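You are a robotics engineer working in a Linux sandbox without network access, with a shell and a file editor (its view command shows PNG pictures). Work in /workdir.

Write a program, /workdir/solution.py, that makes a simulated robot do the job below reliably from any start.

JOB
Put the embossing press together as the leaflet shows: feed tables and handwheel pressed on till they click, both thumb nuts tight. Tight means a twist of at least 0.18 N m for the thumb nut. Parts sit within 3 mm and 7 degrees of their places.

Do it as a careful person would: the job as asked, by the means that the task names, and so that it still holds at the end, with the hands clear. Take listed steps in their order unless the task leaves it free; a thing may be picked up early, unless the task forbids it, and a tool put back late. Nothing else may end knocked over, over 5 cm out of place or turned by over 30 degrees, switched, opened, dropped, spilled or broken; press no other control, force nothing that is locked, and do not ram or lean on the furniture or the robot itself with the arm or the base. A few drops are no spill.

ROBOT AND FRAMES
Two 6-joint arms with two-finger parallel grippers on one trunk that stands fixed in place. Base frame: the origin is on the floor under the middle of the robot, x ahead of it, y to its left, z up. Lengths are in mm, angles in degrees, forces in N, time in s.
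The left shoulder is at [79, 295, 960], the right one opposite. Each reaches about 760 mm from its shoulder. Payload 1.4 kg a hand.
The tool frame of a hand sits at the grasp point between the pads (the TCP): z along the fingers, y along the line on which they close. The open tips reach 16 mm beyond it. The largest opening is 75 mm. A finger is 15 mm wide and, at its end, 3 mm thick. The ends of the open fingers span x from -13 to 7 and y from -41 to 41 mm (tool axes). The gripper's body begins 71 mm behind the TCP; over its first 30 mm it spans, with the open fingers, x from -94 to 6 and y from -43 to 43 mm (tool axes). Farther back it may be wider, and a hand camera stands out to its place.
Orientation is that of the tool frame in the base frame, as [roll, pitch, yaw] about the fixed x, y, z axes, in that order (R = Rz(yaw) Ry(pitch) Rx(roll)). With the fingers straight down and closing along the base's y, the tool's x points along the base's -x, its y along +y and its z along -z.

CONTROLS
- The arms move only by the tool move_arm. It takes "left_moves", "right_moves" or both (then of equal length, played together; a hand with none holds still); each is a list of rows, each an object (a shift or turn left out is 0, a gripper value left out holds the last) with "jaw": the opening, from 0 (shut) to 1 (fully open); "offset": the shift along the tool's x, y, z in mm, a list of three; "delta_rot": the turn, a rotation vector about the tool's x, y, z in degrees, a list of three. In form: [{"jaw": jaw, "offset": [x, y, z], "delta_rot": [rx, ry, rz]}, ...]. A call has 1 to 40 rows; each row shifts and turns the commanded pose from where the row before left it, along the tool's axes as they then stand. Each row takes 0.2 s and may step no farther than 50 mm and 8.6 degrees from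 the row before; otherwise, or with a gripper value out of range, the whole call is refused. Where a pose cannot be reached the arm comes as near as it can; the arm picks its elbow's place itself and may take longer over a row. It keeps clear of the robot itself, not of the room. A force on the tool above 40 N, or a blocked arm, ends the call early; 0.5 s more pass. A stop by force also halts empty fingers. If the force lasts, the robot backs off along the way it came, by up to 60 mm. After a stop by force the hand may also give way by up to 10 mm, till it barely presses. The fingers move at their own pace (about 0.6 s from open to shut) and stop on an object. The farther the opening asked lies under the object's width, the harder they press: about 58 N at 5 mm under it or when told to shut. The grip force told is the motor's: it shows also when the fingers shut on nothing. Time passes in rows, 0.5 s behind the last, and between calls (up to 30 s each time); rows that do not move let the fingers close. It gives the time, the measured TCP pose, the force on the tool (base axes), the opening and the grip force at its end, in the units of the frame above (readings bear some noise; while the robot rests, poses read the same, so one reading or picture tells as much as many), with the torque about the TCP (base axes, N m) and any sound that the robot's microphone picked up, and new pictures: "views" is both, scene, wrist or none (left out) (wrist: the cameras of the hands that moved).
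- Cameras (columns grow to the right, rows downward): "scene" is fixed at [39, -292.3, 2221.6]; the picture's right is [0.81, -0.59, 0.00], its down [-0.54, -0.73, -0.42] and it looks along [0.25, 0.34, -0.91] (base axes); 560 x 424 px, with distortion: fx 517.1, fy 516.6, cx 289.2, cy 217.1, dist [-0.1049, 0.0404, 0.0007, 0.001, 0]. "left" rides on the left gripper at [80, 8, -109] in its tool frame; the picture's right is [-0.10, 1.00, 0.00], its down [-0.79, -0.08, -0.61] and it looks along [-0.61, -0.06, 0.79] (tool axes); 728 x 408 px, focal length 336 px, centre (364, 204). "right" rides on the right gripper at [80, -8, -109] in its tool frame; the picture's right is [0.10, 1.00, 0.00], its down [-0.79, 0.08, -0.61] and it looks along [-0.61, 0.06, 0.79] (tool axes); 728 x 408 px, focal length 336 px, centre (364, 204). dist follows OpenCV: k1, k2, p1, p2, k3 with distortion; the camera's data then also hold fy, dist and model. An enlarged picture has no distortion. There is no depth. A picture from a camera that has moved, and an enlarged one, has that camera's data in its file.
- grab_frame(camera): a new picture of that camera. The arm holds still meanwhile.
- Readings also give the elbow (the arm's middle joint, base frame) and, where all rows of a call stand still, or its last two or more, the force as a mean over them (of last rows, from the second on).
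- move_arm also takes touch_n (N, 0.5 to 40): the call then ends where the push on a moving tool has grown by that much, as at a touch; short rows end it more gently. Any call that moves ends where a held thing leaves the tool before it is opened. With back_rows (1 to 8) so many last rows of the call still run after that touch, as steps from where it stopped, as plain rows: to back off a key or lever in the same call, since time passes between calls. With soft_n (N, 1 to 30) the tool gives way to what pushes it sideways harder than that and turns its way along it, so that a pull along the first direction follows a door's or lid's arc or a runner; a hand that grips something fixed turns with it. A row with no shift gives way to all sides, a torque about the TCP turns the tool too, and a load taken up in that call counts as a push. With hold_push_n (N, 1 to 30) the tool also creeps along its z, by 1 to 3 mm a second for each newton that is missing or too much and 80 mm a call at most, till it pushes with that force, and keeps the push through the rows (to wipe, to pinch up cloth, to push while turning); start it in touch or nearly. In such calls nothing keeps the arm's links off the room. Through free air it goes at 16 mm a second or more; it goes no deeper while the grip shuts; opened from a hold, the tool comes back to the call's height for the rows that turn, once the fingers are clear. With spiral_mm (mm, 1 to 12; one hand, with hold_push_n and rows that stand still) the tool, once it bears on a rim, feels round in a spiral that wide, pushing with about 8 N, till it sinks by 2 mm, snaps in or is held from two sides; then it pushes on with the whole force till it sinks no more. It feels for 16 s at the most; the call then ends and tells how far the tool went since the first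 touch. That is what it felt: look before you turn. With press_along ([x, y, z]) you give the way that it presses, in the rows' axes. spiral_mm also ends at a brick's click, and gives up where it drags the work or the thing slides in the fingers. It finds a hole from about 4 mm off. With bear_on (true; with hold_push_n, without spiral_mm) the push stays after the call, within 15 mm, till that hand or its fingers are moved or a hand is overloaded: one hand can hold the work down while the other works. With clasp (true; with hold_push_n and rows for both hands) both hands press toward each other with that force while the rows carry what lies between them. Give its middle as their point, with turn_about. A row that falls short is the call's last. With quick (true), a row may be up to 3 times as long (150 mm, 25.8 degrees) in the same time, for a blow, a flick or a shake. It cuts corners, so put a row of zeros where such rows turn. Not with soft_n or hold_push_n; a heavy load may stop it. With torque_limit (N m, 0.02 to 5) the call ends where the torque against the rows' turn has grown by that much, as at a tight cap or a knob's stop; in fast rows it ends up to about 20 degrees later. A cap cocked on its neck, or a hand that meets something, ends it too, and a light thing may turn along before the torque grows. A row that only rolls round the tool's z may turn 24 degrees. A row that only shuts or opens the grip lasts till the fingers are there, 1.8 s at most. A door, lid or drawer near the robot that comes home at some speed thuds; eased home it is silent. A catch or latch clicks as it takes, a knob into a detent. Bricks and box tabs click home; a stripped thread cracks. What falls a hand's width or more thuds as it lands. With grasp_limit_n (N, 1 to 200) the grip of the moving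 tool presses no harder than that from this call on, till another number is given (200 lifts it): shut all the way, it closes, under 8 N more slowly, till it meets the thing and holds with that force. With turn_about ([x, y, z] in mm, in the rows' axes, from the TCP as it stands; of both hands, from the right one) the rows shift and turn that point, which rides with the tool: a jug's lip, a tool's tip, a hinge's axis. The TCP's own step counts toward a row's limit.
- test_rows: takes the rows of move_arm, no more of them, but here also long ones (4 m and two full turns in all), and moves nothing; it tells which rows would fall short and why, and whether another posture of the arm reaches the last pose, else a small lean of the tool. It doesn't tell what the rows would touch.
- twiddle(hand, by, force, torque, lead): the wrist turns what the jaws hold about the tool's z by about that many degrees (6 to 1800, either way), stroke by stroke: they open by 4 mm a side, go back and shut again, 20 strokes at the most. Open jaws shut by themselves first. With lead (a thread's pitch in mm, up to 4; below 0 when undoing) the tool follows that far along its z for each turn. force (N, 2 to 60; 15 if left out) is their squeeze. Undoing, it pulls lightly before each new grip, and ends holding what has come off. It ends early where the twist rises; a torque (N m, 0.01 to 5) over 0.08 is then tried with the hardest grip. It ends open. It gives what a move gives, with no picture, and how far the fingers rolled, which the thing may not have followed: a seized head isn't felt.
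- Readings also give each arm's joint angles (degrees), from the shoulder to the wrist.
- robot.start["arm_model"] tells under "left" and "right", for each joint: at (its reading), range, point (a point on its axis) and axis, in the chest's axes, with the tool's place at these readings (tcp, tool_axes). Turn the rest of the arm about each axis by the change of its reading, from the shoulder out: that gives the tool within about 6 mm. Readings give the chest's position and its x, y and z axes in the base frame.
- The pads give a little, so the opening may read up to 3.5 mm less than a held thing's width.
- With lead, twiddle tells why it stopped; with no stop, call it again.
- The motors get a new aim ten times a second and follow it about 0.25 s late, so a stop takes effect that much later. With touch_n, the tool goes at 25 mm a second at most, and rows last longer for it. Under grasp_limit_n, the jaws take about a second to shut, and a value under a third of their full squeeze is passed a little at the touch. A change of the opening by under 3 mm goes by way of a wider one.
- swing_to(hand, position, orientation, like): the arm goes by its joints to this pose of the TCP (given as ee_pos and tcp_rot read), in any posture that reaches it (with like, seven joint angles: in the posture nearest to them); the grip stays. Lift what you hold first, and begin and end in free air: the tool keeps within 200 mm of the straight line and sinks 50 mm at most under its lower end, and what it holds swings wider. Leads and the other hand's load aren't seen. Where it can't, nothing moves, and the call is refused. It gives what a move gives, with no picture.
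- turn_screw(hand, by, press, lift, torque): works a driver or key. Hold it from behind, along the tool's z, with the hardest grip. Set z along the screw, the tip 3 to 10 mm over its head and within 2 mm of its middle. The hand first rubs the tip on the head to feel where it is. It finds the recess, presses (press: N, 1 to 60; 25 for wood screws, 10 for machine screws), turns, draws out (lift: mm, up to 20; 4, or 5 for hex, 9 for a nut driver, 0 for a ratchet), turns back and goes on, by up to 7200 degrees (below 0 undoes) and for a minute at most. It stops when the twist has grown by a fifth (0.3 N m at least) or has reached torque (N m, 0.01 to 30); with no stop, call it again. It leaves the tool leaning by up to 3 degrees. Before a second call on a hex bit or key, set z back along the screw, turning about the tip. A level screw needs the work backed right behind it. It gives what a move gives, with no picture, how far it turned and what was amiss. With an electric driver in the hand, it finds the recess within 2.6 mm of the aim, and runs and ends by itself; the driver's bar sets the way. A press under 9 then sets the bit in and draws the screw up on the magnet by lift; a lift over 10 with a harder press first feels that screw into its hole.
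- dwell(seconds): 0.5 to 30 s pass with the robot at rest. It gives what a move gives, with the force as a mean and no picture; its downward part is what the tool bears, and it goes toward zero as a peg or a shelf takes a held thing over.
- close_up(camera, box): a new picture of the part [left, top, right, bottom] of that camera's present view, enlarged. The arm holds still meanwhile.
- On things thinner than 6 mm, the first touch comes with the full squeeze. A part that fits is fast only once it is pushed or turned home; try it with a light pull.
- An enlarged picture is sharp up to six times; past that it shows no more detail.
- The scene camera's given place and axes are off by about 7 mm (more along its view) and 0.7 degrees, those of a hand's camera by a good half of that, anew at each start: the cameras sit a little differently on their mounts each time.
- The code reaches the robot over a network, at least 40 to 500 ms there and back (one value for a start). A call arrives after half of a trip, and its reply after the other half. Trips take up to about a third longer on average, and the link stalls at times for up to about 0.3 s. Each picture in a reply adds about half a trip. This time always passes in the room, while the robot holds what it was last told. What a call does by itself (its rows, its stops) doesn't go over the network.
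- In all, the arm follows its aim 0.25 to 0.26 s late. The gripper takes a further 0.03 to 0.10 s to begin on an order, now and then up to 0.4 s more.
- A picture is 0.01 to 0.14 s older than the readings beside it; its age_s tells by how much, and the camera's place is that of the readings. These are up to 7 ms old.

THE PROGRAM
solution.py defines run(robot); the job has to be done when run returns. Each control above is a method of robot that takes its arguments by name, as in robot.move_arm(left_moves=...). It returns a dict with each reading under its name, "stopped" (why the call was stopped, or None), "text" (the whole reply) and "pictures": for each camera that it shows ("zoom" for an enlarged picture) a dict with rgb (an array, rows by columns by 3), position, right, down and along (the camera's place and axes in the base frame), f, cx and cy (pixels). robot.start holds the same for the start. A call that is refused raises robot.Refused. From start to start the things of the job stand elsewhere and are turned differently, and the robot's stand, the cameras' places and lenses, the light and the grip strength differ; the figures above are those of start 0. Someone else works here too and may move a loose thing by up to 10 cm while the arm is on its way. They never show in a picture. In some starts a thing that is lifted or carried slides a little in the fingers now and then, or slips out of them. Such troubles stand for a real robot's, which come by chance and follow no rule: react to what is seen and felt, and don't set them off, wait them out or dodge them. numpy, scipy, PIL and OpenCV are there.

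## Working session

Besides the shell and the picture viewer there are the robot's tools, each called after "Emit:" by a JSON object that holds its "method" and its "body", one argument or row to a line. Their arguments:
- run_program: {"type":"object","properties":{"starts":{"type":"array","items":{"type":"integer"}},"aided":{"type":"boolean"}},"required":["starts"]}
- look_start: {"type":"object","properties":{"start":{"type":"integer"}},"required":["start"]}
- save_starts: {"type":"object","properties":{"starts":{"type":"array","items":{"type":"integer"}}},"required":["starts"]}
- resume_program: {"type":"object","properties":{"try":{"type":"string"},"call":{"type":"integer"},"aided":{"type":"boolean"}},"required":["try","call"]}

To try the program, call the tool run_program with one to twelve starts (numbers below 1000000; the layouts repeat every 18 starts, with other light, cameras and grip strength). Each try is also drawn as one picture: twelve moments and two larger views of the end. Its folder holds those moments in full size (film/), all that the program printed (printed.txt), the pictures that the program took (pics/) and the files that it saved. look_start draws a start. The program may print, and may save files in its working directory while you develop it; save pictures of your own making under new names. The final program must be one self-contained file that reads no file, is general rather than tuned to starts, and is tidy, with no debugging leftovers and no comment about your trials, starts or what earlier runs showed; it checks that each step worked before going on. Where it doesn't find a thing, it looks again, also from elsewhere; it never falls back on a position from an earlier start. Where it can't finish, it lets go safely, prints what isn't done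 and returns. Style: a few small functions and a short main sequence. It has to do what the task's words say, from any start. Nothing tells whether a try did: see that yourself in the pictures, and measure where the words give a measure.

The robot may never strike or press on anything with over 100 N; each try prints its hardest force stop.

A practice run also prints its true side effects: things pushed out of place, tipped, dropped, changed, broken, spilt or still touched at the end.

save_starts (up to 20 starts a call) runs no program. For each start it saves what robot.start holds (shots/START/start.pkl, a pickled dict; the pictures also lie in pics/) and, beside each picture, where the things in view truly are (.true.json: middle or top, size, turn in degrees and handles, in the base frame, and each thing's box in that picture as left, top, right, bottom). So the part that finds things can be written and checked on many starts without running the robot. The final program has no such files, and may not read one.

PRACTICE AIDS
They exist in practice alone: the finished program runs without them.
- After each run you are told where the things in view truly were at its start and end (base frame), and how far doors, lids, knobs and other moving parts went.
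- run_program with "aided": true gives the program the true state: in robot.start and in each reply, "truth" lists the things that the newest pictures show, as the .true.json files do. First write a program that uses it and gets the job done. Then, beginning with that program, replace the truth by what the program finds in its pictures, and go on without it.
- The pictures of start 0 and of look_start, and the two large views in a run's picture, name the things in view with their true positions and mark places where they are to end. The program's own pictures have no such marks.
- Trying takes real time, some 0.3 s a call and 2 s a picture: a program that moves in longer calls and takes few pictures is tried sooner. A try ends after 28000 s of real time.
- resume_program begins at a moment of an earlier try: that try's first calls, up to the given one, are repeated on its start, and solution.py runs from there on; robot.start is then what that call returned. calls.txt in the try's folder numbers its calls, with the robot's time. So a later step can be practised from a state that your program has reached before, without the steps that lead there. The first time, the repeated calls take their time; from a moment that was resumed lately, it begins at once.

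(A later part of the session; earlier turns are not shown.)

```bash
cd /workdir; cat src/50_plan.py src/60_scene.py
```

```text
# ---------------------------------------------------------------- choosing grasps

@dataclass
class Kind:
    """How a kind of part is held and put in. Heights count from its seat, along the way in."""
    widths: dict        # by the yaw of the fingers' closing line, 0 for the part's y
    centres: list       # the points that the pads may close on
    shifts: tuple       # of the grasp, across the closing line
    stances: list       # turns that leave the part looking the same
    entry: float = 0    # where it first meets the press
    sunk: float = 0     # where it is surely in
    release: float = 0  # where the fingers let go
    weight: float = 0   # N
    slack: float = 7    # by how much the fingers open to let go
    roll: float = 0     # where the wrist had best stand at the seat, to turn it from there
    way: tuple = (0, 0, 1)
    comfort: float = 13         # the cost of a move from which it is better laid down and taken anew
    skews: tuple = (0,)         # by how much the closing fingers may have to swivel it
    twists: tuple = (LEVEL,)    # the turns with which it may be found in its seat
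    tilts: tuple = (-50, 50)    # of the grasps with which it hangs well and the camera sees it go in


HALF_TURNS = [np.eye(4), turn("z", 180)]
ROLLS = [turn("x", a) for a in (0, 12, -12, 24, -24)]
KINDS = {
    "frame": Kind({90: 11.9}, [(50, 0, 57), (-50, 0, 57)], (0,), [np.eye(4)], weight=15.8, slack=20, tilts=(-40, 40)),
    "table": Kind({0: 40, 90: 58}, [(0, 0, 2)], (0, 9, -9), HALF_TURNS, 4.5, 2, slack=12),
    "steel": Kind({0: 28}, [(0, 0, 2.5)], (0, -10, 10, 20), ROLLS, 54, 45, 23, 2.5, comfort=26),
    "block": Kind({90: 21, 0: 20}, [(0, 0, 2), (0, 0, 4.5)], (0,),
                  [a @ b for a in HALF_TURNS for b in (np.eye(4), turn("x", 180))], 42, 38.5, 6.5,
                  twists=[turn("y", a) for a in (0, 8, -8)]),
    "brass": Kind({0: 28}, [(0, 0, 0)], (0, -10, 10, 20), [a @ b for a in HALF_TURNS for b in ROLLS], 25, 16, -1, 2.3, comfort=26),
    "bridge": Kind({0: 43.8}, [(0, 0, 5)], (0,), HALF_TURNS, 19, 15, weight=1.2, skews=(0, 20, -20), tilts=(0, 40)),
    "nut": Kind({0: 27}, [(0, 0, 1), (0, 0, 3.5)], (0,), [turn("z", a) for a in range(0, 360, 30)], 10, 8.2, 4,
                slack=17, roll=-85, twists=[turn("z", a) for a in (0, 10, 20)], tilts=(-20, 10)),
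    "wheel": Kind({0: 47}, [(0, 0, 0)], (0,), [turn("x", a) for a in np.arange(0, 360, 22.5)], 12, 6, slack=14, way=(1, 0, 0)),
}
PAD_CENTRE = 9      # mm ahead of the TCP
TURNING_GRIP = turn("y", -15) @ DOWN @ shift(z=-11.3)    # on a nut; it puts the wrist right over the stud
HOVER = 42          # mm over a grasp, where the hand takes its last look


@dataclass(eq=False)
class Part:
    kind: str
    T: np.ndarray
    grip: np.ndarray = None     # its pose in the tool's axes while a hand holds it
    seat: np.ndarray = None     # its pose in the frame's axes once it is in
    laid: int = 0               # how often it has been laid down

    @property
    def shape(self):
        return SHAPES[self.kind]


@dataclass
class Grasp:
    T: np.ndarray       # the tool in the part's axes
    width: float
    tilt: float = 0
    skew: float = 0
    cost: float = 0

    @property
    def opening(self):
        return min(75, self.width + 14 + abs(self.skew) // 2)

    @property
    def take(self):
        """The tool in the part's axes before the fingers close."""
        return turn("z", self.skew) @ self.T


@dataclass
class Move:
    """Which hand takes a part how, from which pose to which."""
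    cost: float = np.inf
    hand: Hand = None
    part: Part = None
    grasp: Grasp = None
    start: np.ndarray = None
    goal: np.ndarray = None
    seat: np.ndarray = None     # the goal in the frame's axes, if it is a seat


@lru_cache(None)
def grasps(name):
    kind = KINDS[name]
    return [Grasp(pose(centre) @ turn("z", yaw + side) @ shift(-forward) @ turn("y", tilt) @ DOWN @ shift(z=-PAD_CENTRE),
                  width, tilt, skew, abs(forward) / 15 + abs(skew) / 4 + (centre[2] - kind.centres[0][2]) * 0.8)
            for (yaw, width), centre, side, forward, tilt, skew
            in product(kind.widths.items(), kind.centres, (0, 180), kind.shifts, range(-180, 180, 10), kind.skews)]


def working_grasps(name):
    low, high = KINDS[name].tilts
    return [grasp for grasp in grasps(name) if low <= grasp.tilt <= high and (name != "block" or grasp.width > 20)]


def stroke(hand, nut):
    """The longest run of tool poses, clockwise round a nut, that a hand reaches."""
    tools = np.array([nut @ turn("z", -yaw) @ TURNING_GRIP for yaw in np.arange(0, 720, 7.5)])
    runs = np.flatnonzero(np.diff(np.r_[False, hand.margin(tools) > 4, False])).reshape(-1, 2)
    return max((list(tools[first:last]) for first, last in runs), key=len, default=[])


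def strain(hand, tools, lifts, roll=0):
    """What it costs an arm to take each of these poses and to lift it; infinite where it can't."""
    poses = np.array([pose(lift) @ tools for lift in lifts])
    margin, least = (hand.margin(poses, limits).min(0) for limits in (LIMITS, STRETCHED))
    lean = np.degrees(np.arccos(-tools[..., 2, 2].clip(-1, 1)))
    cost = ((16 - margin).clip(min=0) / 8) ** 2 + (lean / 28) ** 2 + 3 * abs(tools[..., 2, 1])
    cost += ((hand.solve(tools)[..., 5] - roll) / (35 if roll else 150)) ** 2
    return np.where((least < 3) | (lean > 65), np.inf, cost)


def crowding(hand, poses, openings, obstacles):
    """What it costs a hand to pass these poses among the obstacles; infinite if it can't."""
    room = 7
    for T in poses:
        room = clearance(gripper_shape(*openings, whole=True), T, obstacles, room)
        if room < 0 or hand.meets_trunk(T):
            return np.inf
    return ((7 - room) / 2.5) ** 2 + 4 * max(0, 1.5 - room)


def roomiest(hand, tools, costs, limit, lifts, openings, obstacles):
    """Of these tool poses, the one that costs least with its crowding, if under the limit."""
    choice = np.inf, None
    for k in np.argsort(costs)[:12]:
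        if costs[k] < min(limit, choice[0]):
            poses = [moved(tools[k], lift) for lift in lifts]
            poses.append(hand.raised(poses[-1], poses[-1][2, 3] + 45))
            choice = min(choice, (costs[k] + crowding(hand, poses, openings, obstacles), k), key=lambda c: c[0])
    return choice


def plan_move(part, choices, goals, prices, lifts, obstacles, limit=np.inf, roll=0):
    """The cheapest way to take a part, by one of these grasps, to one of these goals. Each hand has its prices for the goals."""
    kind, goals, takeoff, options = KINDS[part.kind], np.reshape(goals, (-1, 4, 4)), [0 * UP, 18 * UP, HOVER * UP], []
    starts, tools = part.T @ np.array(kind.stances), np.array([grasp.T for grasp in choices])[:, None]
    for hand, price in prices.items() if len(goals) else ():
        picks = strain(hand, starts @ np.array([grasp.take for grasp in choices])[:, None], takeoff)
        usable = np.flatnonzero(picks.min(1) < limit)
        costs = strain(hand, goals @ tools[usable], lifts, roll) + price
        for twist in (-roll, -2 * roll) if roll else ():
            costs += 8 * (hand.margin(goals @ turn("z", -twist) @ tools[usable], STRETCHED) < 8)
        for k, there in zip(usable, costs):
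            options.append((choices[k].cost + picks[k].min() + there.min(), hand, choices[k], picks[k], there))
    move = Move()
    for least, hand, grasp, here, there in sorted(options, key=lambda option: option[0]):
        spare = min(limit, move.cost) - grasp.cost
        if least - grasp.cost >= spare:
            break
        b, goal = roomiest(hand, goals @ grasp.T, there, spare - here.min(), lifts,
                           (grasp.width, grasp.width + kind.slack), obstacles)
        if b < spare:
            a, start = roomiest(hand, starts @ grasp.take, here, spare - b, takeoff, (grasp.width, grasp.opening), obstacles)
            if a + b < spare:
                move = Move(grasp.cost + a + b, hand, part, grasp, starts[start], goals[goal])
    return move


# ---------------------------------------------------------------- what is where

KIT = {"bridge": 1, "wheel": 1, "brass": 1, "table": 2, "steel": 1, "nut": 2, "block": 2}
CRADLED = ("bridge", "wheel", "brass", "steel")
WORKPLACE = np.array([440, 0, BOARD_HEIGHT])    # in front of the robot
STATIONS = [(0, -10, 150, 0), (1, -10, -210, 0), (1, 20, -120, 70), (0, 20, 120, -70), (1, -60, -30, 0), (0, -60, 0, 0),
            (1, 20, -280, -60), (0, 0, 220, 50), (1, 60, -200, 100), (0, 60, 0, -100)]   # hand, x and y on the board, yaw


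class Scene:
    """The hands, and all that they have found."""

    def __init__(self, robot):
        self.hands = [Hand(robot, side) for side in ("left", "right")]
        self.board, self.frame, self.press = Part("board", None), Part("frame", None), SHAPES["frame"]
        self.loose, self.seated, self.rests, self.sightings = [], [], [], []
        self.job = self.trouble = None      # the fitting under way, and what has yet to be mended
        self.done = []                      # the fittings before it
        self.vain = 0                       # searches in a row that left a part missing
        self.discord = 0                    # of the worst sighting with the others, in standard deviations

    @property
    def aside(self):
        """A search that failed is repeated from places that differ by so many mm and degrees."""
        return 25 * ((self.vain + 1) % 3 - 1)

    @property
    def enough(self):
        """The trust that a part needs when it is seen from close by. It sinks with every search that fails."""
        return max(0.6, 0.8 - 0.07 * self.vain)

    def things(self, but=None):
        """The (shape, pose) of all that stands on the table."""
        parts = [part for part in (self.frame, *self.loose) if part is not but and part.grip is None and part.T is not None]
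        seated = [(part.shape, self.frame.T @ part.seat) for part in self.seated if but is not self.frame]
        return [(part.shape, part.T) for part in parts] + seated

    def obstacles(self, but=None):
        return [(SHAPES[name], self.board.T) for name in ("bench", "board", "leaflet")] + self.things(but)

    def missing(self, kind):
        return KIT[kind] - sum(part.kind == kind for part in self.loose + self.seated)

    def seat(self, part, seat):
        part.seat = seat
        self.loose.remove(part)
        self.seated.append(part)
        self.press = joined([(self.frame.shape, np.eye(4))] + [(part.shape, part.seat) for part in self.seated])

    def forget(self, part):
        if part in self.loose and part.grip is None:
            self.loose.remove(part)
            self.job = None

    def make_way_for(self, hand):
        self.hands[hand is self.hands[0]].park()

    def visit(self, hand, target, yaw=0, distance=400):
        """Bring a hand's camera to bear on a place; tells whether it could."""
        T = hand.viewpoint(np.array(target, float), yaw, distance)
        if T is not None:
            self.make_way_for(hand)
            hand.travel(T)
        return T is not None

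    def survey(self):
        """Find the board and the frame, and learn from them how far the arms misread."""
        front = sum(self.calibrate(hand) for hand in self.hands)
        if not front or self.discord > 3.5 + 1.5 * self.vain:
            self.board.T, self.frame.T, self.sightings, self.vain = None, None, [], self.vain + 1
            for hand in self.hands:
                hand.bias = np.zeros(6)
            raise Trouble("the press frame was not made out")
        self.frame.T, self.vain = self.frame.T @ turn("z", 180 * (front < 0)), 0
        return True

    def take_stock(self):
        self.search()
        self.rests += [(part.shape, part.T) for part in self.loose if part.kind in CRADLED]
        return True

    def calibrate(self, hand):
        """Look at the board and the frame from several sides. Gives the evidence for the frame's front."""
        for x, y, yaw in ((0, 60, 0), (60, -60, 0), (-60, 120, -40), (0, 0, 40)):
            middle = WORKPLACE if self.board.T is None else self.board.T[:3, 3]
            if self.visit(hand, middle + [x + self.aside, y * hand.sign, 0], yaw * hand.sign + self.aside, 450):
                found = spot_board(hand.look())
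                near = self.board.T is None or apart(found.T, self.board.T)[0] < 90
                if found.score > 0.4 and found.count > 190 and near and abs(found.T[2, 3] - BOARD_HEIGHT) < 50:
                    self.learn(hand, self.board, found)
                    if self.frame.T is not None or self.find_press(hand):
                        break
        evidence = 0
        for yaw in (-10, -95) if self.frame.T is not None else ():
            if self.visit(hand, self.frame.T[:3, 3] + 30 * UP, yaw * hand.sign + self.aside, 290):
                view, found = self.sight_press(hand, 30)
                if found.score > SURE + 0.05:
                    evidence += lettering(view, found.T)
                    self.learn(hand, self.frame, found)
        return evidence

    def learn(self, hand, landmark, found):
        """Add a sighting, and adjust the joints' biases and the landmarks to all sightings."""
        spread = np.linalg.inv(found.weight / 12 + np.eye(6) * 1e-4) + np.diag(np.repeat([1.5, np.radians(0.4)], 3) ** 2)
        self.sightings.append((hand, hand.q, landmark, inv(hand.pose) @ found.T, np.linalg.cholesky(np.linalg.inv(spread)).T))
        if landmark.T is None:
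            landmark.T = found.T
        marks = [mark for mark in (self.board, self.frame) if mark.T is not None]

        def unpack(x):
            x = x.reshape(-1, 6)
            return dict(zip(self.hands, x)), {mark: nudge(mark.T, step) for mark, step in zip(marks, x[2:])}

        def misfit(x):
            bias, at = unpack(x)
            errors = [root @ gap(tool_pose(q + bias[arm], arm.shoulder) @ seen, at[mark]) for arm, q, mark, seen, root in self.sightings]
            level = [(at[mark][2] - [0, 0, 1, BOARD_HEIGHT]) / [tilt, tilt, 1, 2] for mark, tilt in zip(marks, (0.001, 0.03))]
            return np.concatenate(errors + level + [bias[arm] / [1, 1, 1, 3, 3, 3] for arm in self.hands])

        start = np.concatenate([arm.bias for arm in self.hands] + [np.zeros(6)] * len(marks))
        solution = least_squares(misfit, start, x_scale="jac", max_nfev=12)
        bias, at = unpack(solution.x)
        self.discord = np.linalg.norm(solution.fun[:6 * len(self.sightings)].reshape(-1, 6), axis=1).max()
        for arm in self.hands:
            arm.bias = bias[arm]
        for mark in marks:
            mark.T = at[mark]

    def sight_press(self, hand, reach, focus=None):
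        """A picture of the press, and its fit near where it is expected."""
        view = hand.look(apply(self.frame.T, self.press.corners if focus is None else focus), 10 + reach)
        hiding = [(part.shape, hand.pose @ part.grip) for part in self.loose if part is hand.held]
        return view, locate(view, self.press, self.frame.T, reach, hiding)

    def find_press(self, hand):
        """Search the hand's view for the press; tells whether it is there."""
        for place in blobs(hand.look(), "frame", self.board.T, (), 2):
            view = hand.look(place + box(-90, 90, -90, 90, -25, 70), 0)
            found = refit(view, self.press, recognise(view, "frame", self.press, place, self.board.T, ()).T)
            if found.score > SURE + 0.05:
                flipped = self.frame.T is not None and found.T[:3, 0] @ self.frame.T[:3, 0] < 0
                self.frame.T = found.T @ turn("z", 180 * flipped)
                return True
        return False

    def search(self, near=None):
        """Look from one place after another until no part is missing, and again from close by where there is doubt."""
        aside = self.aside
        stations = [(self.hands[k], apply(self.board.T, (x + aside, y - aside, 0)), yaw + aside) for k, x, y, yaw in STATIONS]
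        if near is not None:
            stations.insert(0, (self.hands[int(near[1] < 0)], [*near[:2], BOARD_HEIGHT], aside))
        doubts, checked = [], []
        for k, (hand, target, yaw) in enumerate(stations):
            if any(map(self.missing, KIT)) and self.visit(hand, target, yaw):
                doubts += self.scan(hand)
            least = 0.3 if k == len(stations) - 1 else 0.45 if k > 3 else 0.65 if k else 1
            for trust, place, kind in sorted(doubts, key=lambda doubt: -doubt[0]):
                new = all(kind != other or np.linalg.norm(place - there) > 30 for other, there in checked)
                if least < trust < self.enough + 0.2 and new and self.missing(kind):
                    checked.append((kind, place))
                    self.look_closer(kind, place)
        self.vain = (self.vain + 1) * any(map(self.missing, KIT))

    def scan(self, hand):
        """Examine all that has the colour of a missing part in a hand's view."""
        wide = hand.look()
        doubts = [(*self.examine(hand, wide, kind, place, self.enough + 0.2), kind)
                  for kind in KIT for place in blobs(wide, kind, self.board.T, self.things(), 8) if self.missing(kind)]
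        self.rests += [(SHAPES["rest"], shift(*place[:2], BOARD_HEIGHT))
                       for place in blobs(wide, "rest", self.board.T, self.things() + self.rests, 4)]
        return doubts

    def look_closer(self, kind, place):
        for hand, yaw in product(self.hands[::1 if place[1] > 0 else -1], (0, -70)):
            if self.visit(hand, place, yaw * hand.sign + self.aside, 290):
                trust, place = self.examine(hand, hand.look(), kind, place, self.enough)
                if not 0.4 < trust < self.enough or yaw:
                    return

    def examine(self, hand, wide, kind, place, enough):
        """Look at a place enlarged, and take note of a part that is clearly there. Gives the trust in it and its place."""
        shape, known, ends = SHAPES[kind], self.things() + [TRUNK], LOOKS[kind].ends
        view = hand.look(place + box(-1, 1, -1, 1, -0.3, 0.3) * (shape.radius + 10), 5)
        found = recognise(view, kind, shape, place, self.board.T, known)
        T, plain = ends(view, found.T) if ends else (found.T, True)
        hanging = floor_gap(shape, T, self.board.T)
        T = raised_along_sight(view, T, -hanging)
        if abs(hanging) > 22 or clearance(shape, T, self.things(), 1) < -3:
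            return 0, place
        trust = min(belief(view, kind, found, known, board_colour(wide, self.board.T)), np.inf if plain else 0.66)
        if trust >= enough:
            self.loose.append(Part(kind, T))
        return trust, apply(T, shape.middle)
```

```bash
cd /workdir; cat src/70_handling.py
```

```text
# ---------------------------------------------------------------- picking and placing

def plan_seating(scene, part, seats, limit):
    """The cheapest move of a part straight into one of these seats."""
    kind, frame = KINDS[part.kind], scene.frame.T
    way, goals = frame[:3, :3] @ kind.way, np.array([frame @ seat @ stance for seat in seats for stance in kind.stances])
    lifts = [way * height for height in (kind.release, kind.release + 12, kind.entry + 14)]
    prices = dict.fromkeys(scene.hands, 0)
    for hand in prices if part.kind == "nut" else ():
        lengths = np.repeat([len(stroke(hand, frame @ seat)) for seat in seats], len(kind.stances))
        prices[hand] = np.where(lengths > 9, ((29 - lengths) / 3) ** 2, np.inf)
    move = plan_move(part, working_grasps(part.kind), goals, prices, lifts, scene.obstacles(part), limit, kind.roll)
    move.seat = move.hand and inv(frame) @ move.goal
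    return move


def layings(scene, part, rests=(LEVEL,), others=()):
    """Poses in which a part may be laid on the bare board: some way apart, in front of the robot or toward its own side."""
    taken, side = [*scene.things(part), *scene.rests, *others], 200 * np.sign(part.T[1, 3])
    spots = apply(scene.board.T, list(product(range(-88, 89, 22), range(-264, 265, 22), [0])))
    yaw, poses = heading(scene.frame.T), []
    for aside, rest in product((0, 45, -45, 90), rests):
        T, chosen = lying(part.shape, turn("z", yaw + aside) @ rest, 0), []
        room = np.array([clearance(part.shape, moved(T, spot), taken, 45) for spot in spots])
        room = np.minimum(room, np.linalg.norm(spots - scene.frame.T[:3, 3], axis=1) - 80 - min(part.shape.half[:2]))
        for y in (0, side) * 3:
            cost = (45 - room).clip(min=0) * 6 + np.linalg.norm(spots[:, :2] - [340, y], axis=1)
            chosen += islice((spots[k] for k in np.argsort(cost)
                              if room[k] > 10 and all(np.linalg.norm(spots[k] - spot) > 50 for spot in chosen)), 1)
        poses += [moved(T, spot) for spot in chosen]
    return [moved(T, -UP * floor_gap(part.shape, T, scene.board.T)) for T in poses]


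def plan_staging(scene, part, seats, limit):
    """The cheapest move of a part to a bare place from which it goes in at less than the limit, or failing that onto another side."""
    kind, goals, prices, start = KINDS[part.kind], [], [], part.T
    tips = [LEVEL] + [turn(axis, degrees) for axis in "xy" for degrees in (14, -14) if start[2, 2] < 0.5]
    for part.T in layings(scene, part):
        onward, floor = plan_seating(scene, part, seats, limit).cost, apply(part.T, part.shape.corners)[:, 2].min()
        for tip, stance in product(tips, kind.stances) if onward < np.inf else ():
            goals.append(moved(lying(part.shape, pose(R=part.T[:3, :3]) @ tip @ stance, floor), [*part.T[:2, 3], 0]))
            prices.append(onward + 3 * (tip is not LEVEL))
    part.T = start
    if start[2, 2] < -0.5:
        sides = layings(scene, part, [turn(axis, degrees) for axis in "xy" for degrees in (100, -100)])
        goals, prices = goals + sides, prices + [40] * len(sides)
    return plan_move(part, grasps(part.kind), goals, dict.fromkeys(scene.hands, prices), [0 * UP, 30 * UP], scene.obstacles(part))


def cheapest(moves):
    return min(moves, key=lambda move: move.cost, default=Move())


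def choose(scene, kind, seats):
    """The next move for a part of this kind: straight in if that is comfortable, else by way of the board."""
    parts = [part for part in scene.loose if part.kind == kind]
    if not parts:
        raise Trouble(f"no {kind} was found")
    direct = cheapest(plan_seating(scene, part, seats, np.inf) for part in parts)
    if direct.hand and direct.cost < KINDS[kind].comfort + 8 * direct.part.laid:
        return direct
    staging = cheapest(plan_staging(scene, part, seats, min(18, direct.cost - 5)) for part in parts)
    if not staging.hand and not direct.hand:
        raise Lost(parts[0], f"no {kind} can be reached")
    return staging if staging.hand else direct


def look_before_picking(scene, move):
    """Measure from close by where a part lies. One that has no cradle may prove to lie otherwise than it seemed."""
    part, known, look = move.part, scene.things(move.part) + [TRUNK], LOOKS[move.part.kind]
    shape = scene.press if part is scene.frame else part.shape
    view = move.hand.look(apply(move.start, shape.corners), 35)
    found = locate(view, shape, move.start, 18, known, (10, 10, 8, 5, 5, 8))
    if part.kind not in ("frame", *CRADLED):
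        other = recognise(view, part.kind, shape, found.T[:3, 3], scene.board.T, known)
        if merit(view, shape, other, known) > 1.12 * merit(view, shape, found, known):
            found = other
    if found.score < look.sure or merit(view, shape, found, known) < 0.5 * look.clear:
        raise Lost(part, f"the {part.kind} is not where it was")
    part.T = min((found.T @ stance for stance in KINDS[part.kind].stances), key=lambda T: apart(T, move.start)[1])
    distance, degrees = apart(part.T, move.start)
    if distance > 17 or degrees > 14:
        part.T = raised_along_sight(view, part.T, max(0, -floor_gap(shape, part.T, scene.board.T)))
        raise Trouble(f"the {part.kind} lies otherwise than it seemed")


def pick(scene, move):
    """Take a part and make sure that it is held."""
    hand, part, grasp = move.hand, move.part, move.grasp
    across = (move.start @ grasp.take)[:3, 1]
    way = unit(UP - across * across[2])
    scene.make_way_for(hand)
    hand.descend(moved(move.start @ grasp.take, way * HOVER), grasp.opening)
    look_before_picking(scene, move)
    hand.land(part.T @ grasp.take, 2, way, up=10, side=1, tolerance=2)
    hand.jaws(0)
    if not -3.5 < hand.width - grasp.width < 2:
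        hand.jaws(grasp.opening)
        raise Lost(part, f"the fingers missed the {part.kind}")
    part.grip, hand.held, hand.heard = inv(grasp.T), part, ""
    part.grip[[0, 2], 3] = (inv(hand.pose) @ part.T)[[0, 2], 3]
    return way


def lift(hand, way):
    hand.glide([moved(hand.pose, way * 24)], 6)
    hand.rise()


def let_go(hand, opening, borne=True):
    """Hand the weight over to what bears the part, open, and draw the fingers out straight."""
    part, hand.held = hand.held, None
    part.T, part.grip, here = hand.pose @ part.grip, None, hand.pose
    if borne:
        hand.glide([here] * 3)
    hand.jaws(opening)
    hand.glide([moved(here, UP * 30)], 4)


def put_down(hand, goal):
    """Set the held part on the board."""
    tool = goal @ inv(hand.held.grip)
    hand.descend(moved(tool, UP * 8))
    hand.glide([moved(tool, -UP * 3)], 2)
    part = hand.held
    let_go(hand, min(75, hand.width + 14))
    part.T, part.laid = goal, part.laid + 1


def lay_down(scene, hand):
    """Set the held part on a bare place, upright if it can be, else the way it hangs."""
    hand.rise()
    part, hanging = hand.held, pose(R=(hand.pose @ hand.held.grip)[:3, :3])
    for rest, stances in ((LEVEL, KINDS[part.kind].stances), (hanging, [LEVEL])):
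        goals = np.array([T @ stance for T in layings(scene, part, [rest]) for stance in stances]).reshape(-1, 4, 4)
        tools = goals @ inv(part.grip)
        _, k = roomiest(hand, tools, strain(hand, tools, [0 * UP, 30 * UP]), np.inf, [0 * UP], (round(hand.width) + 14,), scene.obstacles())
        if k is not None:
            return put_down(hand, goals[k])
    put_down(hand, part.T)


def frame_discomfort(scene, T):
    """How awkward it is to work on a frame that stands so. Best it is near both arms and turned toward the right one."""
    middle, *studs = (np.array([np.linalg.norm(point[:2] - hand.shoulder[:2]) for hand in scene.hands])
                      for point in apply(T, [(0, 0, 0), (50, 13.5, 0), (-50, -13.5, 0)]))
    yaw, costs = heading(T), []
    for price, scales, handiest in ((4, (20, 60), -118), (0, (60, 20), -62)):
        skew = abs((yaw - handiest + 90) % 180 - 90)
        excess = np.r_[(middle - 445) / scales, (np.min(studs, axis=1) - 465) / 12, (350 - T[0, 3]) / 50, (skew - 13) / 13]
        costs.append(price + (excess.clip(min=0) ** 2).sum())
    return min(costs) + (yaw > 0)


def shut_off(scene, part, T):
    """Whether a frame that stands so blocks the handiest grasps of a part that lies far off or close beside it."""
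    berth = [(SHAPES["berth"], T)]
    far = all(np.linalg.norm(part.T[:2, 3] - hand.shoulder[:2]) > 560 for hand in scene.hands)
    if not far and clearance(part.shape, part.T, berth, 40) >= 40:
        return False
    choices, lifts, obstacles = grasps(part.kind), [0 * UP, HOVER * UP], [(SHAPES["bench"], scene.board.T)] + berth
    tools = np.unique([(part.T @ stance @ grasp.take).round(4) + 0 for stance in KINDS[part.kind].stances for grasp in choices], axis=0)
    return all(roomiest(hand, tools, strain(hand, tools, lifts), np.inf, lifts, (choices[0].opening,), obstacles)[1] is None
               for hand in scene.hands)


def skidding(scene, T, grasp):
    """How the frame is led over a place: eased up, raised against its droop, and tipped so that its feet pass over the board's edge."""
    tip = 4.5 * np.clip((T[0, 3] - scene.board.T[0, 3]) / 30, -1, 1)
    return shift(*T[:2, 3], BOARD_HEIGHT + 8) @ turn("y", -tip) @ turn("z", heading(T)) @ turn("y", 2.5 * np.sign(grasp.T[0, 3]))


def plan_slide(scene, ignored=()):
    """The cost, the move and the path that bring the frame, which is too heavy to lift, to a handier place, if there is one."""
    frame, fixed = scene.frame, [(SHAPES[name], scene.board.T) for name in ("bench", "board", "leaflet")]
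    parts = [(part.shape, part.T) for part in scene.loose if part not in ignored]

    def hindrance(T):
        return 30 * sum(shut_off(scene, part, T) for part in scene.loose if part not in ignored)

    goals = [scene.board.T @ shift(x, y, 0.8) @ turn("z", yaw)
             for x, y, yaw in product(range(-77, 78, 14), range(-168, 169, 14), (-105, -90, -75, -60, -45, 105, 120, 135))]
    goals = [T for T in goals if np.dot(apart(T, frame.T), (1, 2)) > 24]
    costs = [frame_discomfort(scene, T) + np.dot(apart(T, frame.T), (0.004, 0.008)) for T in goals]
    choice = frame_discomfort(scene, frame.T) + hindrance(frame.T) - 1.5, None, None
    least = min(6, clearance(frame.shape, frame.T, parts + scene.rests))
    for k in np.argsort(costs):
        if costs[k] >= choice[0]:
            break
        room, way = clearance(frame.shape, goals[k], parts + scene.rests, 45), between(frame.T, goals[k], 11, 6)
        cost = costs[k] + ((45 - room) / 16) ** 2
        if (room > 8 and cost < choice[0] - 0.2 and all(clearance(frame.shape, T, parts + scene.rests, 6) >= least for T in way)
                and (cost := cost + hindrance(goals[k])) < choice[0] - 0.2):
            move = plan_move(frame, working_grasps("frame"), goals[k], dict.fromkeys(scene.hands, 0), [0 * UP, 30 * UP], fixed + parts)
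            path = move.hand and np.array([skidding(scene, T, move.grasp) for T in [frame.T, *way]])
            if move.hand and move.hand.margin(path @ move.grasp.T).min() > 2:
                choice = cost, move, path
    return choice


def plan_clearing(scene, cost):
    """The move that takes a small part out of the frame's way, if that gains enough against this cost."""
    small = [part for part in scene.loose if part.shape.radius < 25]
    least, slid, _ = plan_slide(scene, small)
    if not small or not slid or least > cost - (4 if scene.seated else 20):
        return Move()
    berth, moves = [(SHAPES["berth"], slid.goal)], []
    for part in small:
        if clearance(part.shape, part.T, berth, 20) < 20 or shut_off(scene, part, slid.goal):
            goals = [T @ stance for T in layings(scene, part, others=berth) if clearance(part.shape, T, berth, 30) >= 30
                     for stance in KINDS[part.kind].stances]
            prices = dict.fromkeys(scene.hands, [np.linalg.norm(T[:2, 3] - [340, 0]) / 25 + (T[0, 3] - 340) / 15 for T in goals])
            moves.append(plan_move(part, grasps(part.kind), goals, prices, [0 * UP, 30 * UP], scene.obstacles(part)))
    return cheapest(moves)


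def set_frame_down(scene, hand):
    """Lower the frame onto the board where it hangs, and let go. The arm stalls when the board takes the weight."""
    T = hand.pose @ scene.frame.grip
    with suppress(Trouble):
        hand.glide([moved(hand.pose, UP * min(0, scene.board.T[2, 3] - 1.5 - T[2, 3]))], 5)
    let_go(hand, hand.width + KINDS["frame"].slack)


def slide_frame(scene, move, path):
    """Lead the frame along a path, and on by as much as its friction has held it back."""
    hand = move.hand
    pick(scene, move)
    tools = [T @ inv(scene.frame.grip) for T in [*path, move.goal]]
    with suppress(Trouble):
        hand.glide([hand.pose, hand.pose, *tools[:-1]], 12, 7)
        beyond = gap(tools[-1], hand.pose)[:3].clip(-15, 15) * [0.7, 0.7, 0]
        hand.glide([moved(T, beyond) for T in tools[-2:]], 12, 7)
    set_frame_down(scene, hand)
    refind_press(scene, hand)


def position_frame(scene):
    """One move toward a place where the arms reach all the frame's seats. Tells whether it stands well enough."""
    cost, move, path = plan_slide(scene)
    clearing = plan_clearing(scene, cost)
    if clearing.hand:
        lift(clearing.hand, pick(scene, clearing))
        put_down(clearing.hand, clearing.goal)
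    elif move:
        slide_frame(scene, move, path)
    return not (clearing.hand or move)


def refind_press(scene, hand):
    """Look for the press where it was, and then all over the board."""
    for arm, yaw, distance in ((hand, 0, 290), *product(scene.hands, (-10, -70), [400])):
        if scene.visit(arm, scene.frame.T[:3, 3] + 30 * UP, yaw * arm.sign, distance):
            found = scene.sight_press(arm, 25)[1]
            if found.score > SURE + 0.05:
                scene.frame.T = found.T
                return
            if scene.find_press(arm):
                return
    raise Trouble("the press was not found")
```

```bash
cd /workdir; cat src/80_fitting.py src/90_main.py
```

```text
# ---------------------------------------------------------------- putting parts in

TIGHT = 0.42        # N m as read at the wrist, whose own friction is up to 0.1
LIGHT_GRIP = 8      # N: enough to run a nut down, too little to strip it
OVER_TABLES = 47.5  # mm up the frame; fingertips that open lower down would prise the feed tables off
PRESSING_HEIGHT = 20.2      # of a grasp over a feed table's seat, at which the fingertips are on its top
# Strokes of the inner finger against a block's flange or on the roller's barrel: opening, depth and outward reach.
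SETTLING = [(28, 0, 6), (28, 0, 7), (50, 7, -6), (28, 1, 8), (50, 9, -8), (28, 1, 8), (28, 2, 9)]
ASIDE = [(0, 0), (1.2, 0), (-1.2, 0), (0, 1.2), (0, -1.2), (2.4, 0), (-2.4, 0), (0, 0)]


class Fitting:
    """A part on its way into its seat."""

    def __init__(self, scene, move):
        self.scene, self.hand, self.part, self.grasp, self.seat = scene, move.hand, move.part, move.grasp, move.seat
        self.kind, self.surroundings = KINDS[self.part.kind], scene.press
        self.level = 0      # how high over its seat the part stands once it is let go

    @property
    def way(self):
        return self.scene.frame.T[:3, :3] @ self.kind.way

    def place(self, height):
        """The part's pose at a height over its seat."""
        return moved(self.scene.frame.T @ self.seat, self.way * height)

    def tool(self, height):
        return self.place(height) @ inv(self.part.grip)

    def height(self, T=None):
        """How far a pose, or else the held part, is from the seat along the way in."""
        return gap(self.hand.pose @ self.part.grip if T is None else T, self.place(0))[:3] @ self.way

    def slope(self, T):
        return np.degrees(abs(T[:3, 0] @ self.way))

    def gauge(self, reach=5):
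        """Measure in one picture how the part sits in the fingers and where the press stands."""
        scene, hand, shape = self.scene, self.hand, self.part.shape
        press, held, axes = [(scene.press, scene.frame.T)], hand.pose @ self.part.grip, hand.pose[:3, :3]
        view = hand.look(np.vstack([apply(held, shape.corners), apply(scene.frame.T, box(-60, 60, -50, 50, 12, 70))]), reach)
        starts = [(0, 0, 0), (2.5, 2, 0), (-2.5, -2, 0), (2, -2.5, 0), (-2, 2.5, 0)] + [(0, 0, 7), (0, 0, -7)] * (reach > 8)
        found = best(fit(view, shape, nudge(held, np.r_[axes @ (x, 0, z), axes[:, 1] * np.radians(tilt)]), (3, 1, 3, 1.5, 6, 2.5),
                         axes, press, (8, 4, 2, 1.2), expected=held) for x, z, tilt in starts)
        frame = locate(view, scene.press, scene.frame.T, reach, [(shape, found.T)])
        if found.score < 0.4 or frame.score < 0.4:
            raise Trouble(f"the {self.part.kind} can't be made out over the press")
        self.part.grip, scene.frame.T = inv(hand.pose) @ found.T, frame.T

    def approach(self):
        """Bring the part to just short of the press, with a look on the way down."""
        def short():
            return moved(self.tool(self.kind.entry + 13), UP * 25 * (1 - self.way[2]))

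        self.hand.travel(self.hand.raised(short()))
        found = self.scene.sight_press(self.hand, 18)[1]
        if found.count > 300 and found.score > SURE + 0.05:
            self.scene.frame.T = found.T
        elif found.count > 300 and found.score < SURE - 0.05:
            refind_press(self.scene, self.hand)
            self.scene.make_way_for(self.hand)
        self.hand.descend(short())
        self.gauge(18)
        if self.hand.margin(self.tool(self.kind.release), STRETCHED) < 0:
            raise Trouble(f"the {self.part.kind} has shifted in the fingers")

    def hover(self, goal):
        """Come to a pose that depends on the measurements, until these agree."""
        for _ in range(3):
            self.hand.land(goal(), 3, self.way, up=6)
            self.gauge()
            miss = gap(goal(), self.hand.pose)[:3]
            if np.linalg.norm(miss - self.way * (miss @ self.way)) < 1:
                return

    def back_out(self, height):
        if height > self.height():
            self.hand.glide([moved(self.hand.pose, self.way * (height - self.height()))], 4)

    def peck(self):
        """Lower the part lightly, a little to one side each time that it meets the rim. Yields each time that it is in."""
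        for ahead, across in ASIDE:
            y = self.hand.pose[:3, 1]
            aside = ahead * np.cross(self.way, y) + across * y
            self.hover(lambda: moved(self.tool(self.kind.entry + 2.5), aside))
            self.hand.glide([moved(self.tool(self.kind.sunk - 3), aside)], 2, push=-1.5 * self.way)
            if self.height() < self.kind.sunk:
                yield
            self.back_out(self.kind.entry + 3)
        raise Trouble(f"the {self.part.kind} does not go in")

    def press(self):
        """Push harder and harder until it clicks."""
        here = self.hand.pose
        for force in (3, 6, 9, 13, 18):
            if not self.hand.clicked:
                self.hand.glide([here] * 3, push=-force * self.way, rest=1)

    def holds(self):
        """Pull lightly; tells whether the press holds the part."""
        here = self.hand.pose
        self.hand.glide([moved(here, 4 * self.way)], 2, push=1.5 * self.way, rest=1)
        return gap(self.hand.pose, here)[:3] @ self.way < 2.5

    def draw_out(self):
        """Take the held part clear of the press; tells whether it came."""
        if apart(self.hand.pose, self.tool(0))[0] < self.kind.entry + 8:
            if self.hand.clicked or self.holds():
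                return False
            self.back_out(self.kind.entry + 13)
        return True

    def release(self):
        """Let go in the press. The steel roller slides the last way down its slots by itself."""
        self.level = self.height() * (self.part.kind == "nut")
        let_go(self.hand, min(75, self.grasp.width + self.kind.slack), borne=self.part.kind != "steel")

    def sight(self, reach, doubt=(2, 2, 3, 2, 2, 2), focus=None):
        """Look at the press and at the part that has been let go in it. Gives its pose if it shows."""
        scene = self.scene
        view, frame = scene.sight_press(self.hand, reach, focus)
        if frame.score > 0.4 and frame.count > 150:
            scene.frame.T = frame.T
        screens = [(self.surroundings, scene.frame.T)]
        found = best(fit(view, self.part.shape, self.place(self.level + up) @ twist, doubt, screens=screens)
                     for up, twist in product((0, 3), self.kind.twists))
        return found.T if found.score > 0.4 and found.count > 40 else None

    def sightings(self):
        """The poses in which the part shows, from where the hand is and then from other sides."""
        seen = False
        for yaw in (None, -70, 0, 70):
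            if yaw is None or self.scene.visit(self.hand, self.place(0)[:3, 3], yaw * self.hand.sign, 260):
                T = self.sight(5 if apart(self.hand.pose, self.place(0))[0] < 70 else 18)
                if T is not None:
                    self.part.T, seen = T, True
                    yield T
        if not seen:
            raise Lost(self.part, f"the {self.part.kind} is not in the press")


def insert_table(job):
    next(job.peck())
    job.release()


def press_table(job):
    """Press it home from above with the fingertips."""
    hand, top = job.hand, job.place(PRESSING_HEIGHT) @ job.grasp.T
    hand.jaws(6)
    hand.descend(moved(top, UP * 4), tries=2, tolerance=1.5)
    hand.glide([top], 2)
    job.press()
    hand.glide([moved(top, UP * 20)], 4)


def click_table(job):
    for _ in range(2):
        if not job.hand.clicked:
            press_table(job)
    if not job.hand.clicked:
        next(job.sightings())
        raise Misfit("the feed table does not click")


def secure_tables(scene):
    """Press the feed tables home again if one has been heard to pop off. Tells whether all clicks hold."""
    def sound():
        return sum(hand.clicks for hand in scene.hands) >= sum(part.kind in ("table", "wheel") for part in scene.seated)

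    for part in scene.seated:
        if part.kind == "table" and not sound():
            top = Part("table", scene.frame.T @ part.seat @ shift(z=PRESSING_HEIGHT))
            move = plan_move(top, working_grasps("table"), top.T @ np.array(HALF_TURNS), dict.fromkeys(scene.hands, 0),
                             [0 * UP, HOVER * UP], scene.obstacles())
            if move.hand:
                move.seat = inv(scene.frame.T) @ move.goal @ shift(z=-PRESSING_HEIGHT)
                job, move.hand.heard = Fitting(scene, move), ""
                scene.make_way_for(job.hand)
                job.hand.descend(moved(move.goal @ move.grasp.T, UP * 20), 60)
                job.sight(18)
                press_table(job)
    return sound()


def insert_roller(job):
    """Lead it in with its near end low, so that its collars find their way between the uprights."""
    def dipped(height, back, degrees=6):
        T = job.place(height)
        near = T[:3, 0] * np.sign(T[:3, 0] @ job.hand.pose[:3, 0])
        end = T[:3, 3] + 43 * near
        return pose(end - back * near) @ spin(np.cross(UP, near) * np.radians(degrees)) @ pose(-end) @ job.tool(height)

    entry = job.kind.entry
    for _ in range(3):
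        job.hover(lambda: dipped(entry + 2, 3))
        job.hand.glide([dipped(entry - 8, 3), dipped(entry - 9, -2.5)], 2)
        job.hand.glide([dipped(entry - 20, -2, 4), job.tool(job.kind.release + 1)], 4)
        job.gauge()
        if job.height() < job.kind.release + 6 and apart(job.hand.pose, job.tool(0))[1] < 4:
            tips = apply(inv(job.scene.frame.T) @ job.hand.pose, FINGERTIPS)[:, 2].min()
            job.back_out(job.height() + OVER_TABLES - tips)
            return job.release()
        job.back_out(entry + 6)
    raise Trouble(f"the {job.part.kind} roller does not go in")


def insert_loosely(job):
    """A bearing block or the bridge."""
    for _ in job.peck():
        job.hand.glide([job.tool(job.kind.release)], 4)
        if job.height() < job.kind.release + 4:
            return job.release()


def confirm(job):
    """See that a part that nothing holds sits level in its place."""
    for T in islice(job.sightings(), 2):
        if apart(T, job.place(0))[0] < 3.3 and job.slope(T) < (1.5 if job.part.kind in ("steel", "brass") else 5):
            return
    raise Misfit(f"the {job.part.kind} does not sit right")


def settle_block(job):
    """While it stands cocked on the steel roller's collar, nudge it outward or draw the roller from under it."""
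    hand, outward = job.hand, job.scene.frame.T[:3, 0] * np.sign(job.seat[0, 3])
    for opening, lower, reach in SETTLING:
        if job.slope(next(job.sightings())) < 5:
            break
        tool = job.place(job.kind.release) @ job.grasp.T
        low = moved(tool, -lower * UP)
        hand.jaws(opening)
        hand.descend(tool, tries=2, side=1)
        hand.glide([low, moved(low, reach * outward)], 1.5, rest=1)
        hand.glide([moved(tool, min(reach, 0) * outward + up * UP) for up in (0, 25)], 3)
    confirm(job)


def start_nut(job):
    """Turn it on its stud until the thread has taken it."""
    hand = job.hand
    for _ in job.peck():
        tools = np.array([job.place(job.height()) @ turn("z", -yaw) @ inv(job.part.grip) for yaw in np.arange(0, 300, 7.5)])
        tools = list(tools[:max(2, np.argmax(hand.margin(tools, STRETCHED) < 5))])
        hand.glide(tools[1:], 20, 8, push=-1.5 * UP, rest=1)
        here = hand.pose
        if job.holds():
            hand.glide([here] * 2)
            job.level = job.height()
            job.part.T, job.part.grip, hand.held = hand.pose @ job.part.grip, None, None
            return
        hand.glide([moved(here, 8 * UP)])
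        hand.glide([moved(T, 8 * UP) for T in tools[::-1]], 20, 8)


def wind_back(job):
    """Open, go back to the start of a stroke and look how high the nut stands. Gives the stroke."""
    hand, opening = job.hand, job.grasp.width + job.kind.slack
    if apart(hand.pose, job.place(job.level))[0] > 25:
        job.level = job.height(next(job.sightings()))
        hand.descend(nut_stroke(job)[0], opening)
    hand.jaws(opening)
    tools = nut_stroke(job)
    hand.glide([T for T in tools[::-1] if hand.solve(T)[5] < hand.q[5]] or tools[:1], 20, 8)
    hand.trim += 0.5 * (hand.solve(tools[0]) - hand.q)
    T = job.sight(8, (0.5, 0.5, 3, 2, 2, 10), apply(job.seat, box(-35, 35, -35, 35, -40, 15)))
    if T is None:
        raise Trouble("the thumb nut does not show on its stud")
    job.level, job.part.T = job.height(T), T
    return nut_stroke(job)


def nut_stroke(job):
    tools = stroke(job.hand, job.place(job.level))
    if len(tools) < 4:
        raise Trouble("the thumb nut is out of reach")
    return tools


def tighten(job):
    """Turn slowly with the full grip; tells whether the twist came up."""
    hand, stud = job.hand, job.place(0)
    hand.jaws(0)
    T, lead = hand.pose, joints(hand.aim, hand.shoulder) - hand.q
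    while hand.margin(T, STRETCHED) > 3 and apart(T, hand.pose)[1] < 10:
        degrees = np.clip((TIGHT + 0.05 - hand.torque[2]) / np.radians(STIFFNESS[5] / 1000), 0.7, 2.5)
        T = stud @ turn("z", -degrees) @ inv(stud) @ T
        hand.follow([tool_pose(hand.solve(T) + lead, hand.shoulder)], rest=1)
        if hand.torque[2] > TIGHT:
            hand.glide([hand.pose] * 2)
            return True
    return False


def drive_nut(job):
    """Run it down with a light grip, stroke by stroke, and tighten it by measure."""
    hand = job.hand
    for _ in range(30):
        before, tools = job.level, wind_back(job)
        hand.glide(tools[:1] * 2)
        if before - job.level > 0.3 or job.level > 2:
            hand.jaws(0, LIGHT_GRIP)
            with suppress(Trouble):     # the fingers slip round a nut that is down
                hand.glide(tools[1:], 20, 8, push=-UP, rest=1)
        elif tighten(job):
            hand.jaws(job.grasp.width + job.kind.slack)
            return hand.glide([moved(hand.pose, 30 * UP)], 4)
    raise Trouble("the thumb nut does not get tight")


def retighten(job):
    """Try the first nut once more, since the bridge may settle under it while the other is tightened."""
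    job.scene.make_way_for(job.hand)
    job.scene.visit(job.hand, job.place(0)[:3, 3], 0, 260)
    drive_nut(job)
    return True


def insert_wheel(job):
    """Slide it onto the stub and push until it clicks."""
    for _ in job.peck():
        job.hand.glide([job.tool(0)], 2)
        job.press()
        if job.hand.clicked:
            return job.release()


def confirm_click(job):
    if not job.hand.clicked:
        raise Lost(job.part, f"the {job.part.kind} has not clicked")


# ---------------------------------------------------------------- the job

@dataclass
class Step:
    """A step of the leaflet: `insert` ends with the part let go in the press, `finish` makes sure of it."""
    title: str
    kind: str
    insert: Callable
    finish: Callable
    seats: list


def both(seat):
    return [seat, turn("z", 180) @ seat]


STEPS = [Step("feed tables", "table", insert_table, click_table, both(shift(0, 37.1, 27.5))),
         Step("steel roller", "steel", insert_roller, confirm, [shift(z=30.2)]),
         Step("bearing blocks", "block", insert_loosely, settle_block, both(shift(50, 0, 44.7))),
         Step("brass roller", "brass", insert_roller, confirm, [shift(z=59.2)]),
         Step("bridge bar", "bridge", insert_loosely, confirm, [shift(z=77.2)]),
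         Step("thumb nuts", "nut", start_nut, drive_nut, both(shift(50, 13.5, 95.2))),
         Step("handwheel", "wheel", insert_wheel, confirm_click, [shift(75, 0, 30.2)])]


def free_seats(scene, step):
    return [seat for seat in step.seats if all(apart(seat, part.seat)[0] > 5 for part in scene.seated)]


def install(scene, step):
    """One move: a part goes into a free seat, or to where it can be taken better. Tells whether the step is done."""
    if not scene.job:
        move = choose(scene, step.kind, free_seats(scene, step))
        lift(move.hand, pick(scene, move))
        if move.seat is None:
            put_down(move.hand, move.goal)
            return False
        scene.job = Fitting(scene, move)
        scene.job.approach()
        step.insert(scene.job)
    step.finish(scene.job)
    scene.seat(scene.job.part, scene.job.seat)
    scene.done.append(scene.job)
    scene.job = None
    return not free_seats(scene, step)


def free_hand(scene, hand):
    """Let go of whatever a hand holds, where it is safe, and lift the hand clear."""
    hand.note(hand.robot.dwell(seconds=0.5))
    part = hand.held
    if part is scene.frame:
        set_frame_down(scene, hand)
    elif part and hand.empty:
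        part.T, part.grip, hand.held = hand.pose @ part.grip, None, None
        if not scene.job or apart(part.T, scene.job.place(0))[0] > 80:
            scene.forget(part)
    elif part and scene.job and not scene.job.draw_out():
        scene.job.release()
    elif part:
        scene.job = None
        lay_down(scene, hand)
    elif hand.squeeze > 3:
        hand.jaws(hand.width + 14)
    hand.rise()


def recover(scene):
    """Get back to a state that is known."""
    trouble, hand = scene.trouble, min(scene.hands, key=lambda hand: hand.parked)
    where = hand.pose[:3, 3]
    if isinstance(trouble, Misfit):
        scene.job = None
    if isinstance(trouble, Lost):
        scene.forget(trouble.part)
    for arm in scene.hands:
        free_hand(scene, arm)
    if scene.frame.T is not None:
        refind_press(scene, hand)
        scene.search(where)
    scene.trouble = None


def persist(scene, action, tries):
    """Repeat an action until it reports that its work is done, with a recovery after each trouble."""
    for _ in range(tries):
        try:
            if scene.trouble:
                recover(scene)
            if action():
                return True
        except Exception as trouble:
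            print(f"Trouble: {trouble}.")
            scene.trouble = trouble
    return False


def withdraw(scene):
    for hand in scene.hands:
        for _ in range(3):
            with suppress(Exception):
                if not hand.parked:
                    free_hand(scene, hand)
                    hand.park()


def carry_out(scene, step):
    """Do a step of the leaflet; tells whether it and all before it hold."""
    if step.kind in ("table", "steel"):
        persist(scene, lambda: position_frame(scene), 9)
    if not persist(scene, lambda: install(scene, step), 16):
        return False
    if step.kind == "nut" and not persist(scene, lambda: retighten(scene.done[-2]), 3):
        print("The first thumb nut could not be tried again.")
    return persist(scene, lambda: secure_tables(scene), 3)


def run(robot):
    scene, todo = Scene(robot), list(STEPS)
    if persist(scene, scene.survey, 4) and persist(scene, scene.take_stock, 3):
        while todo and carry_out(scene, todo[0]):
            todo.pop(0)
    withdraw(scene)
    print(f"Not done: {', '.join(step.title for step in todo)}." if todo else "The press is put together.")
```

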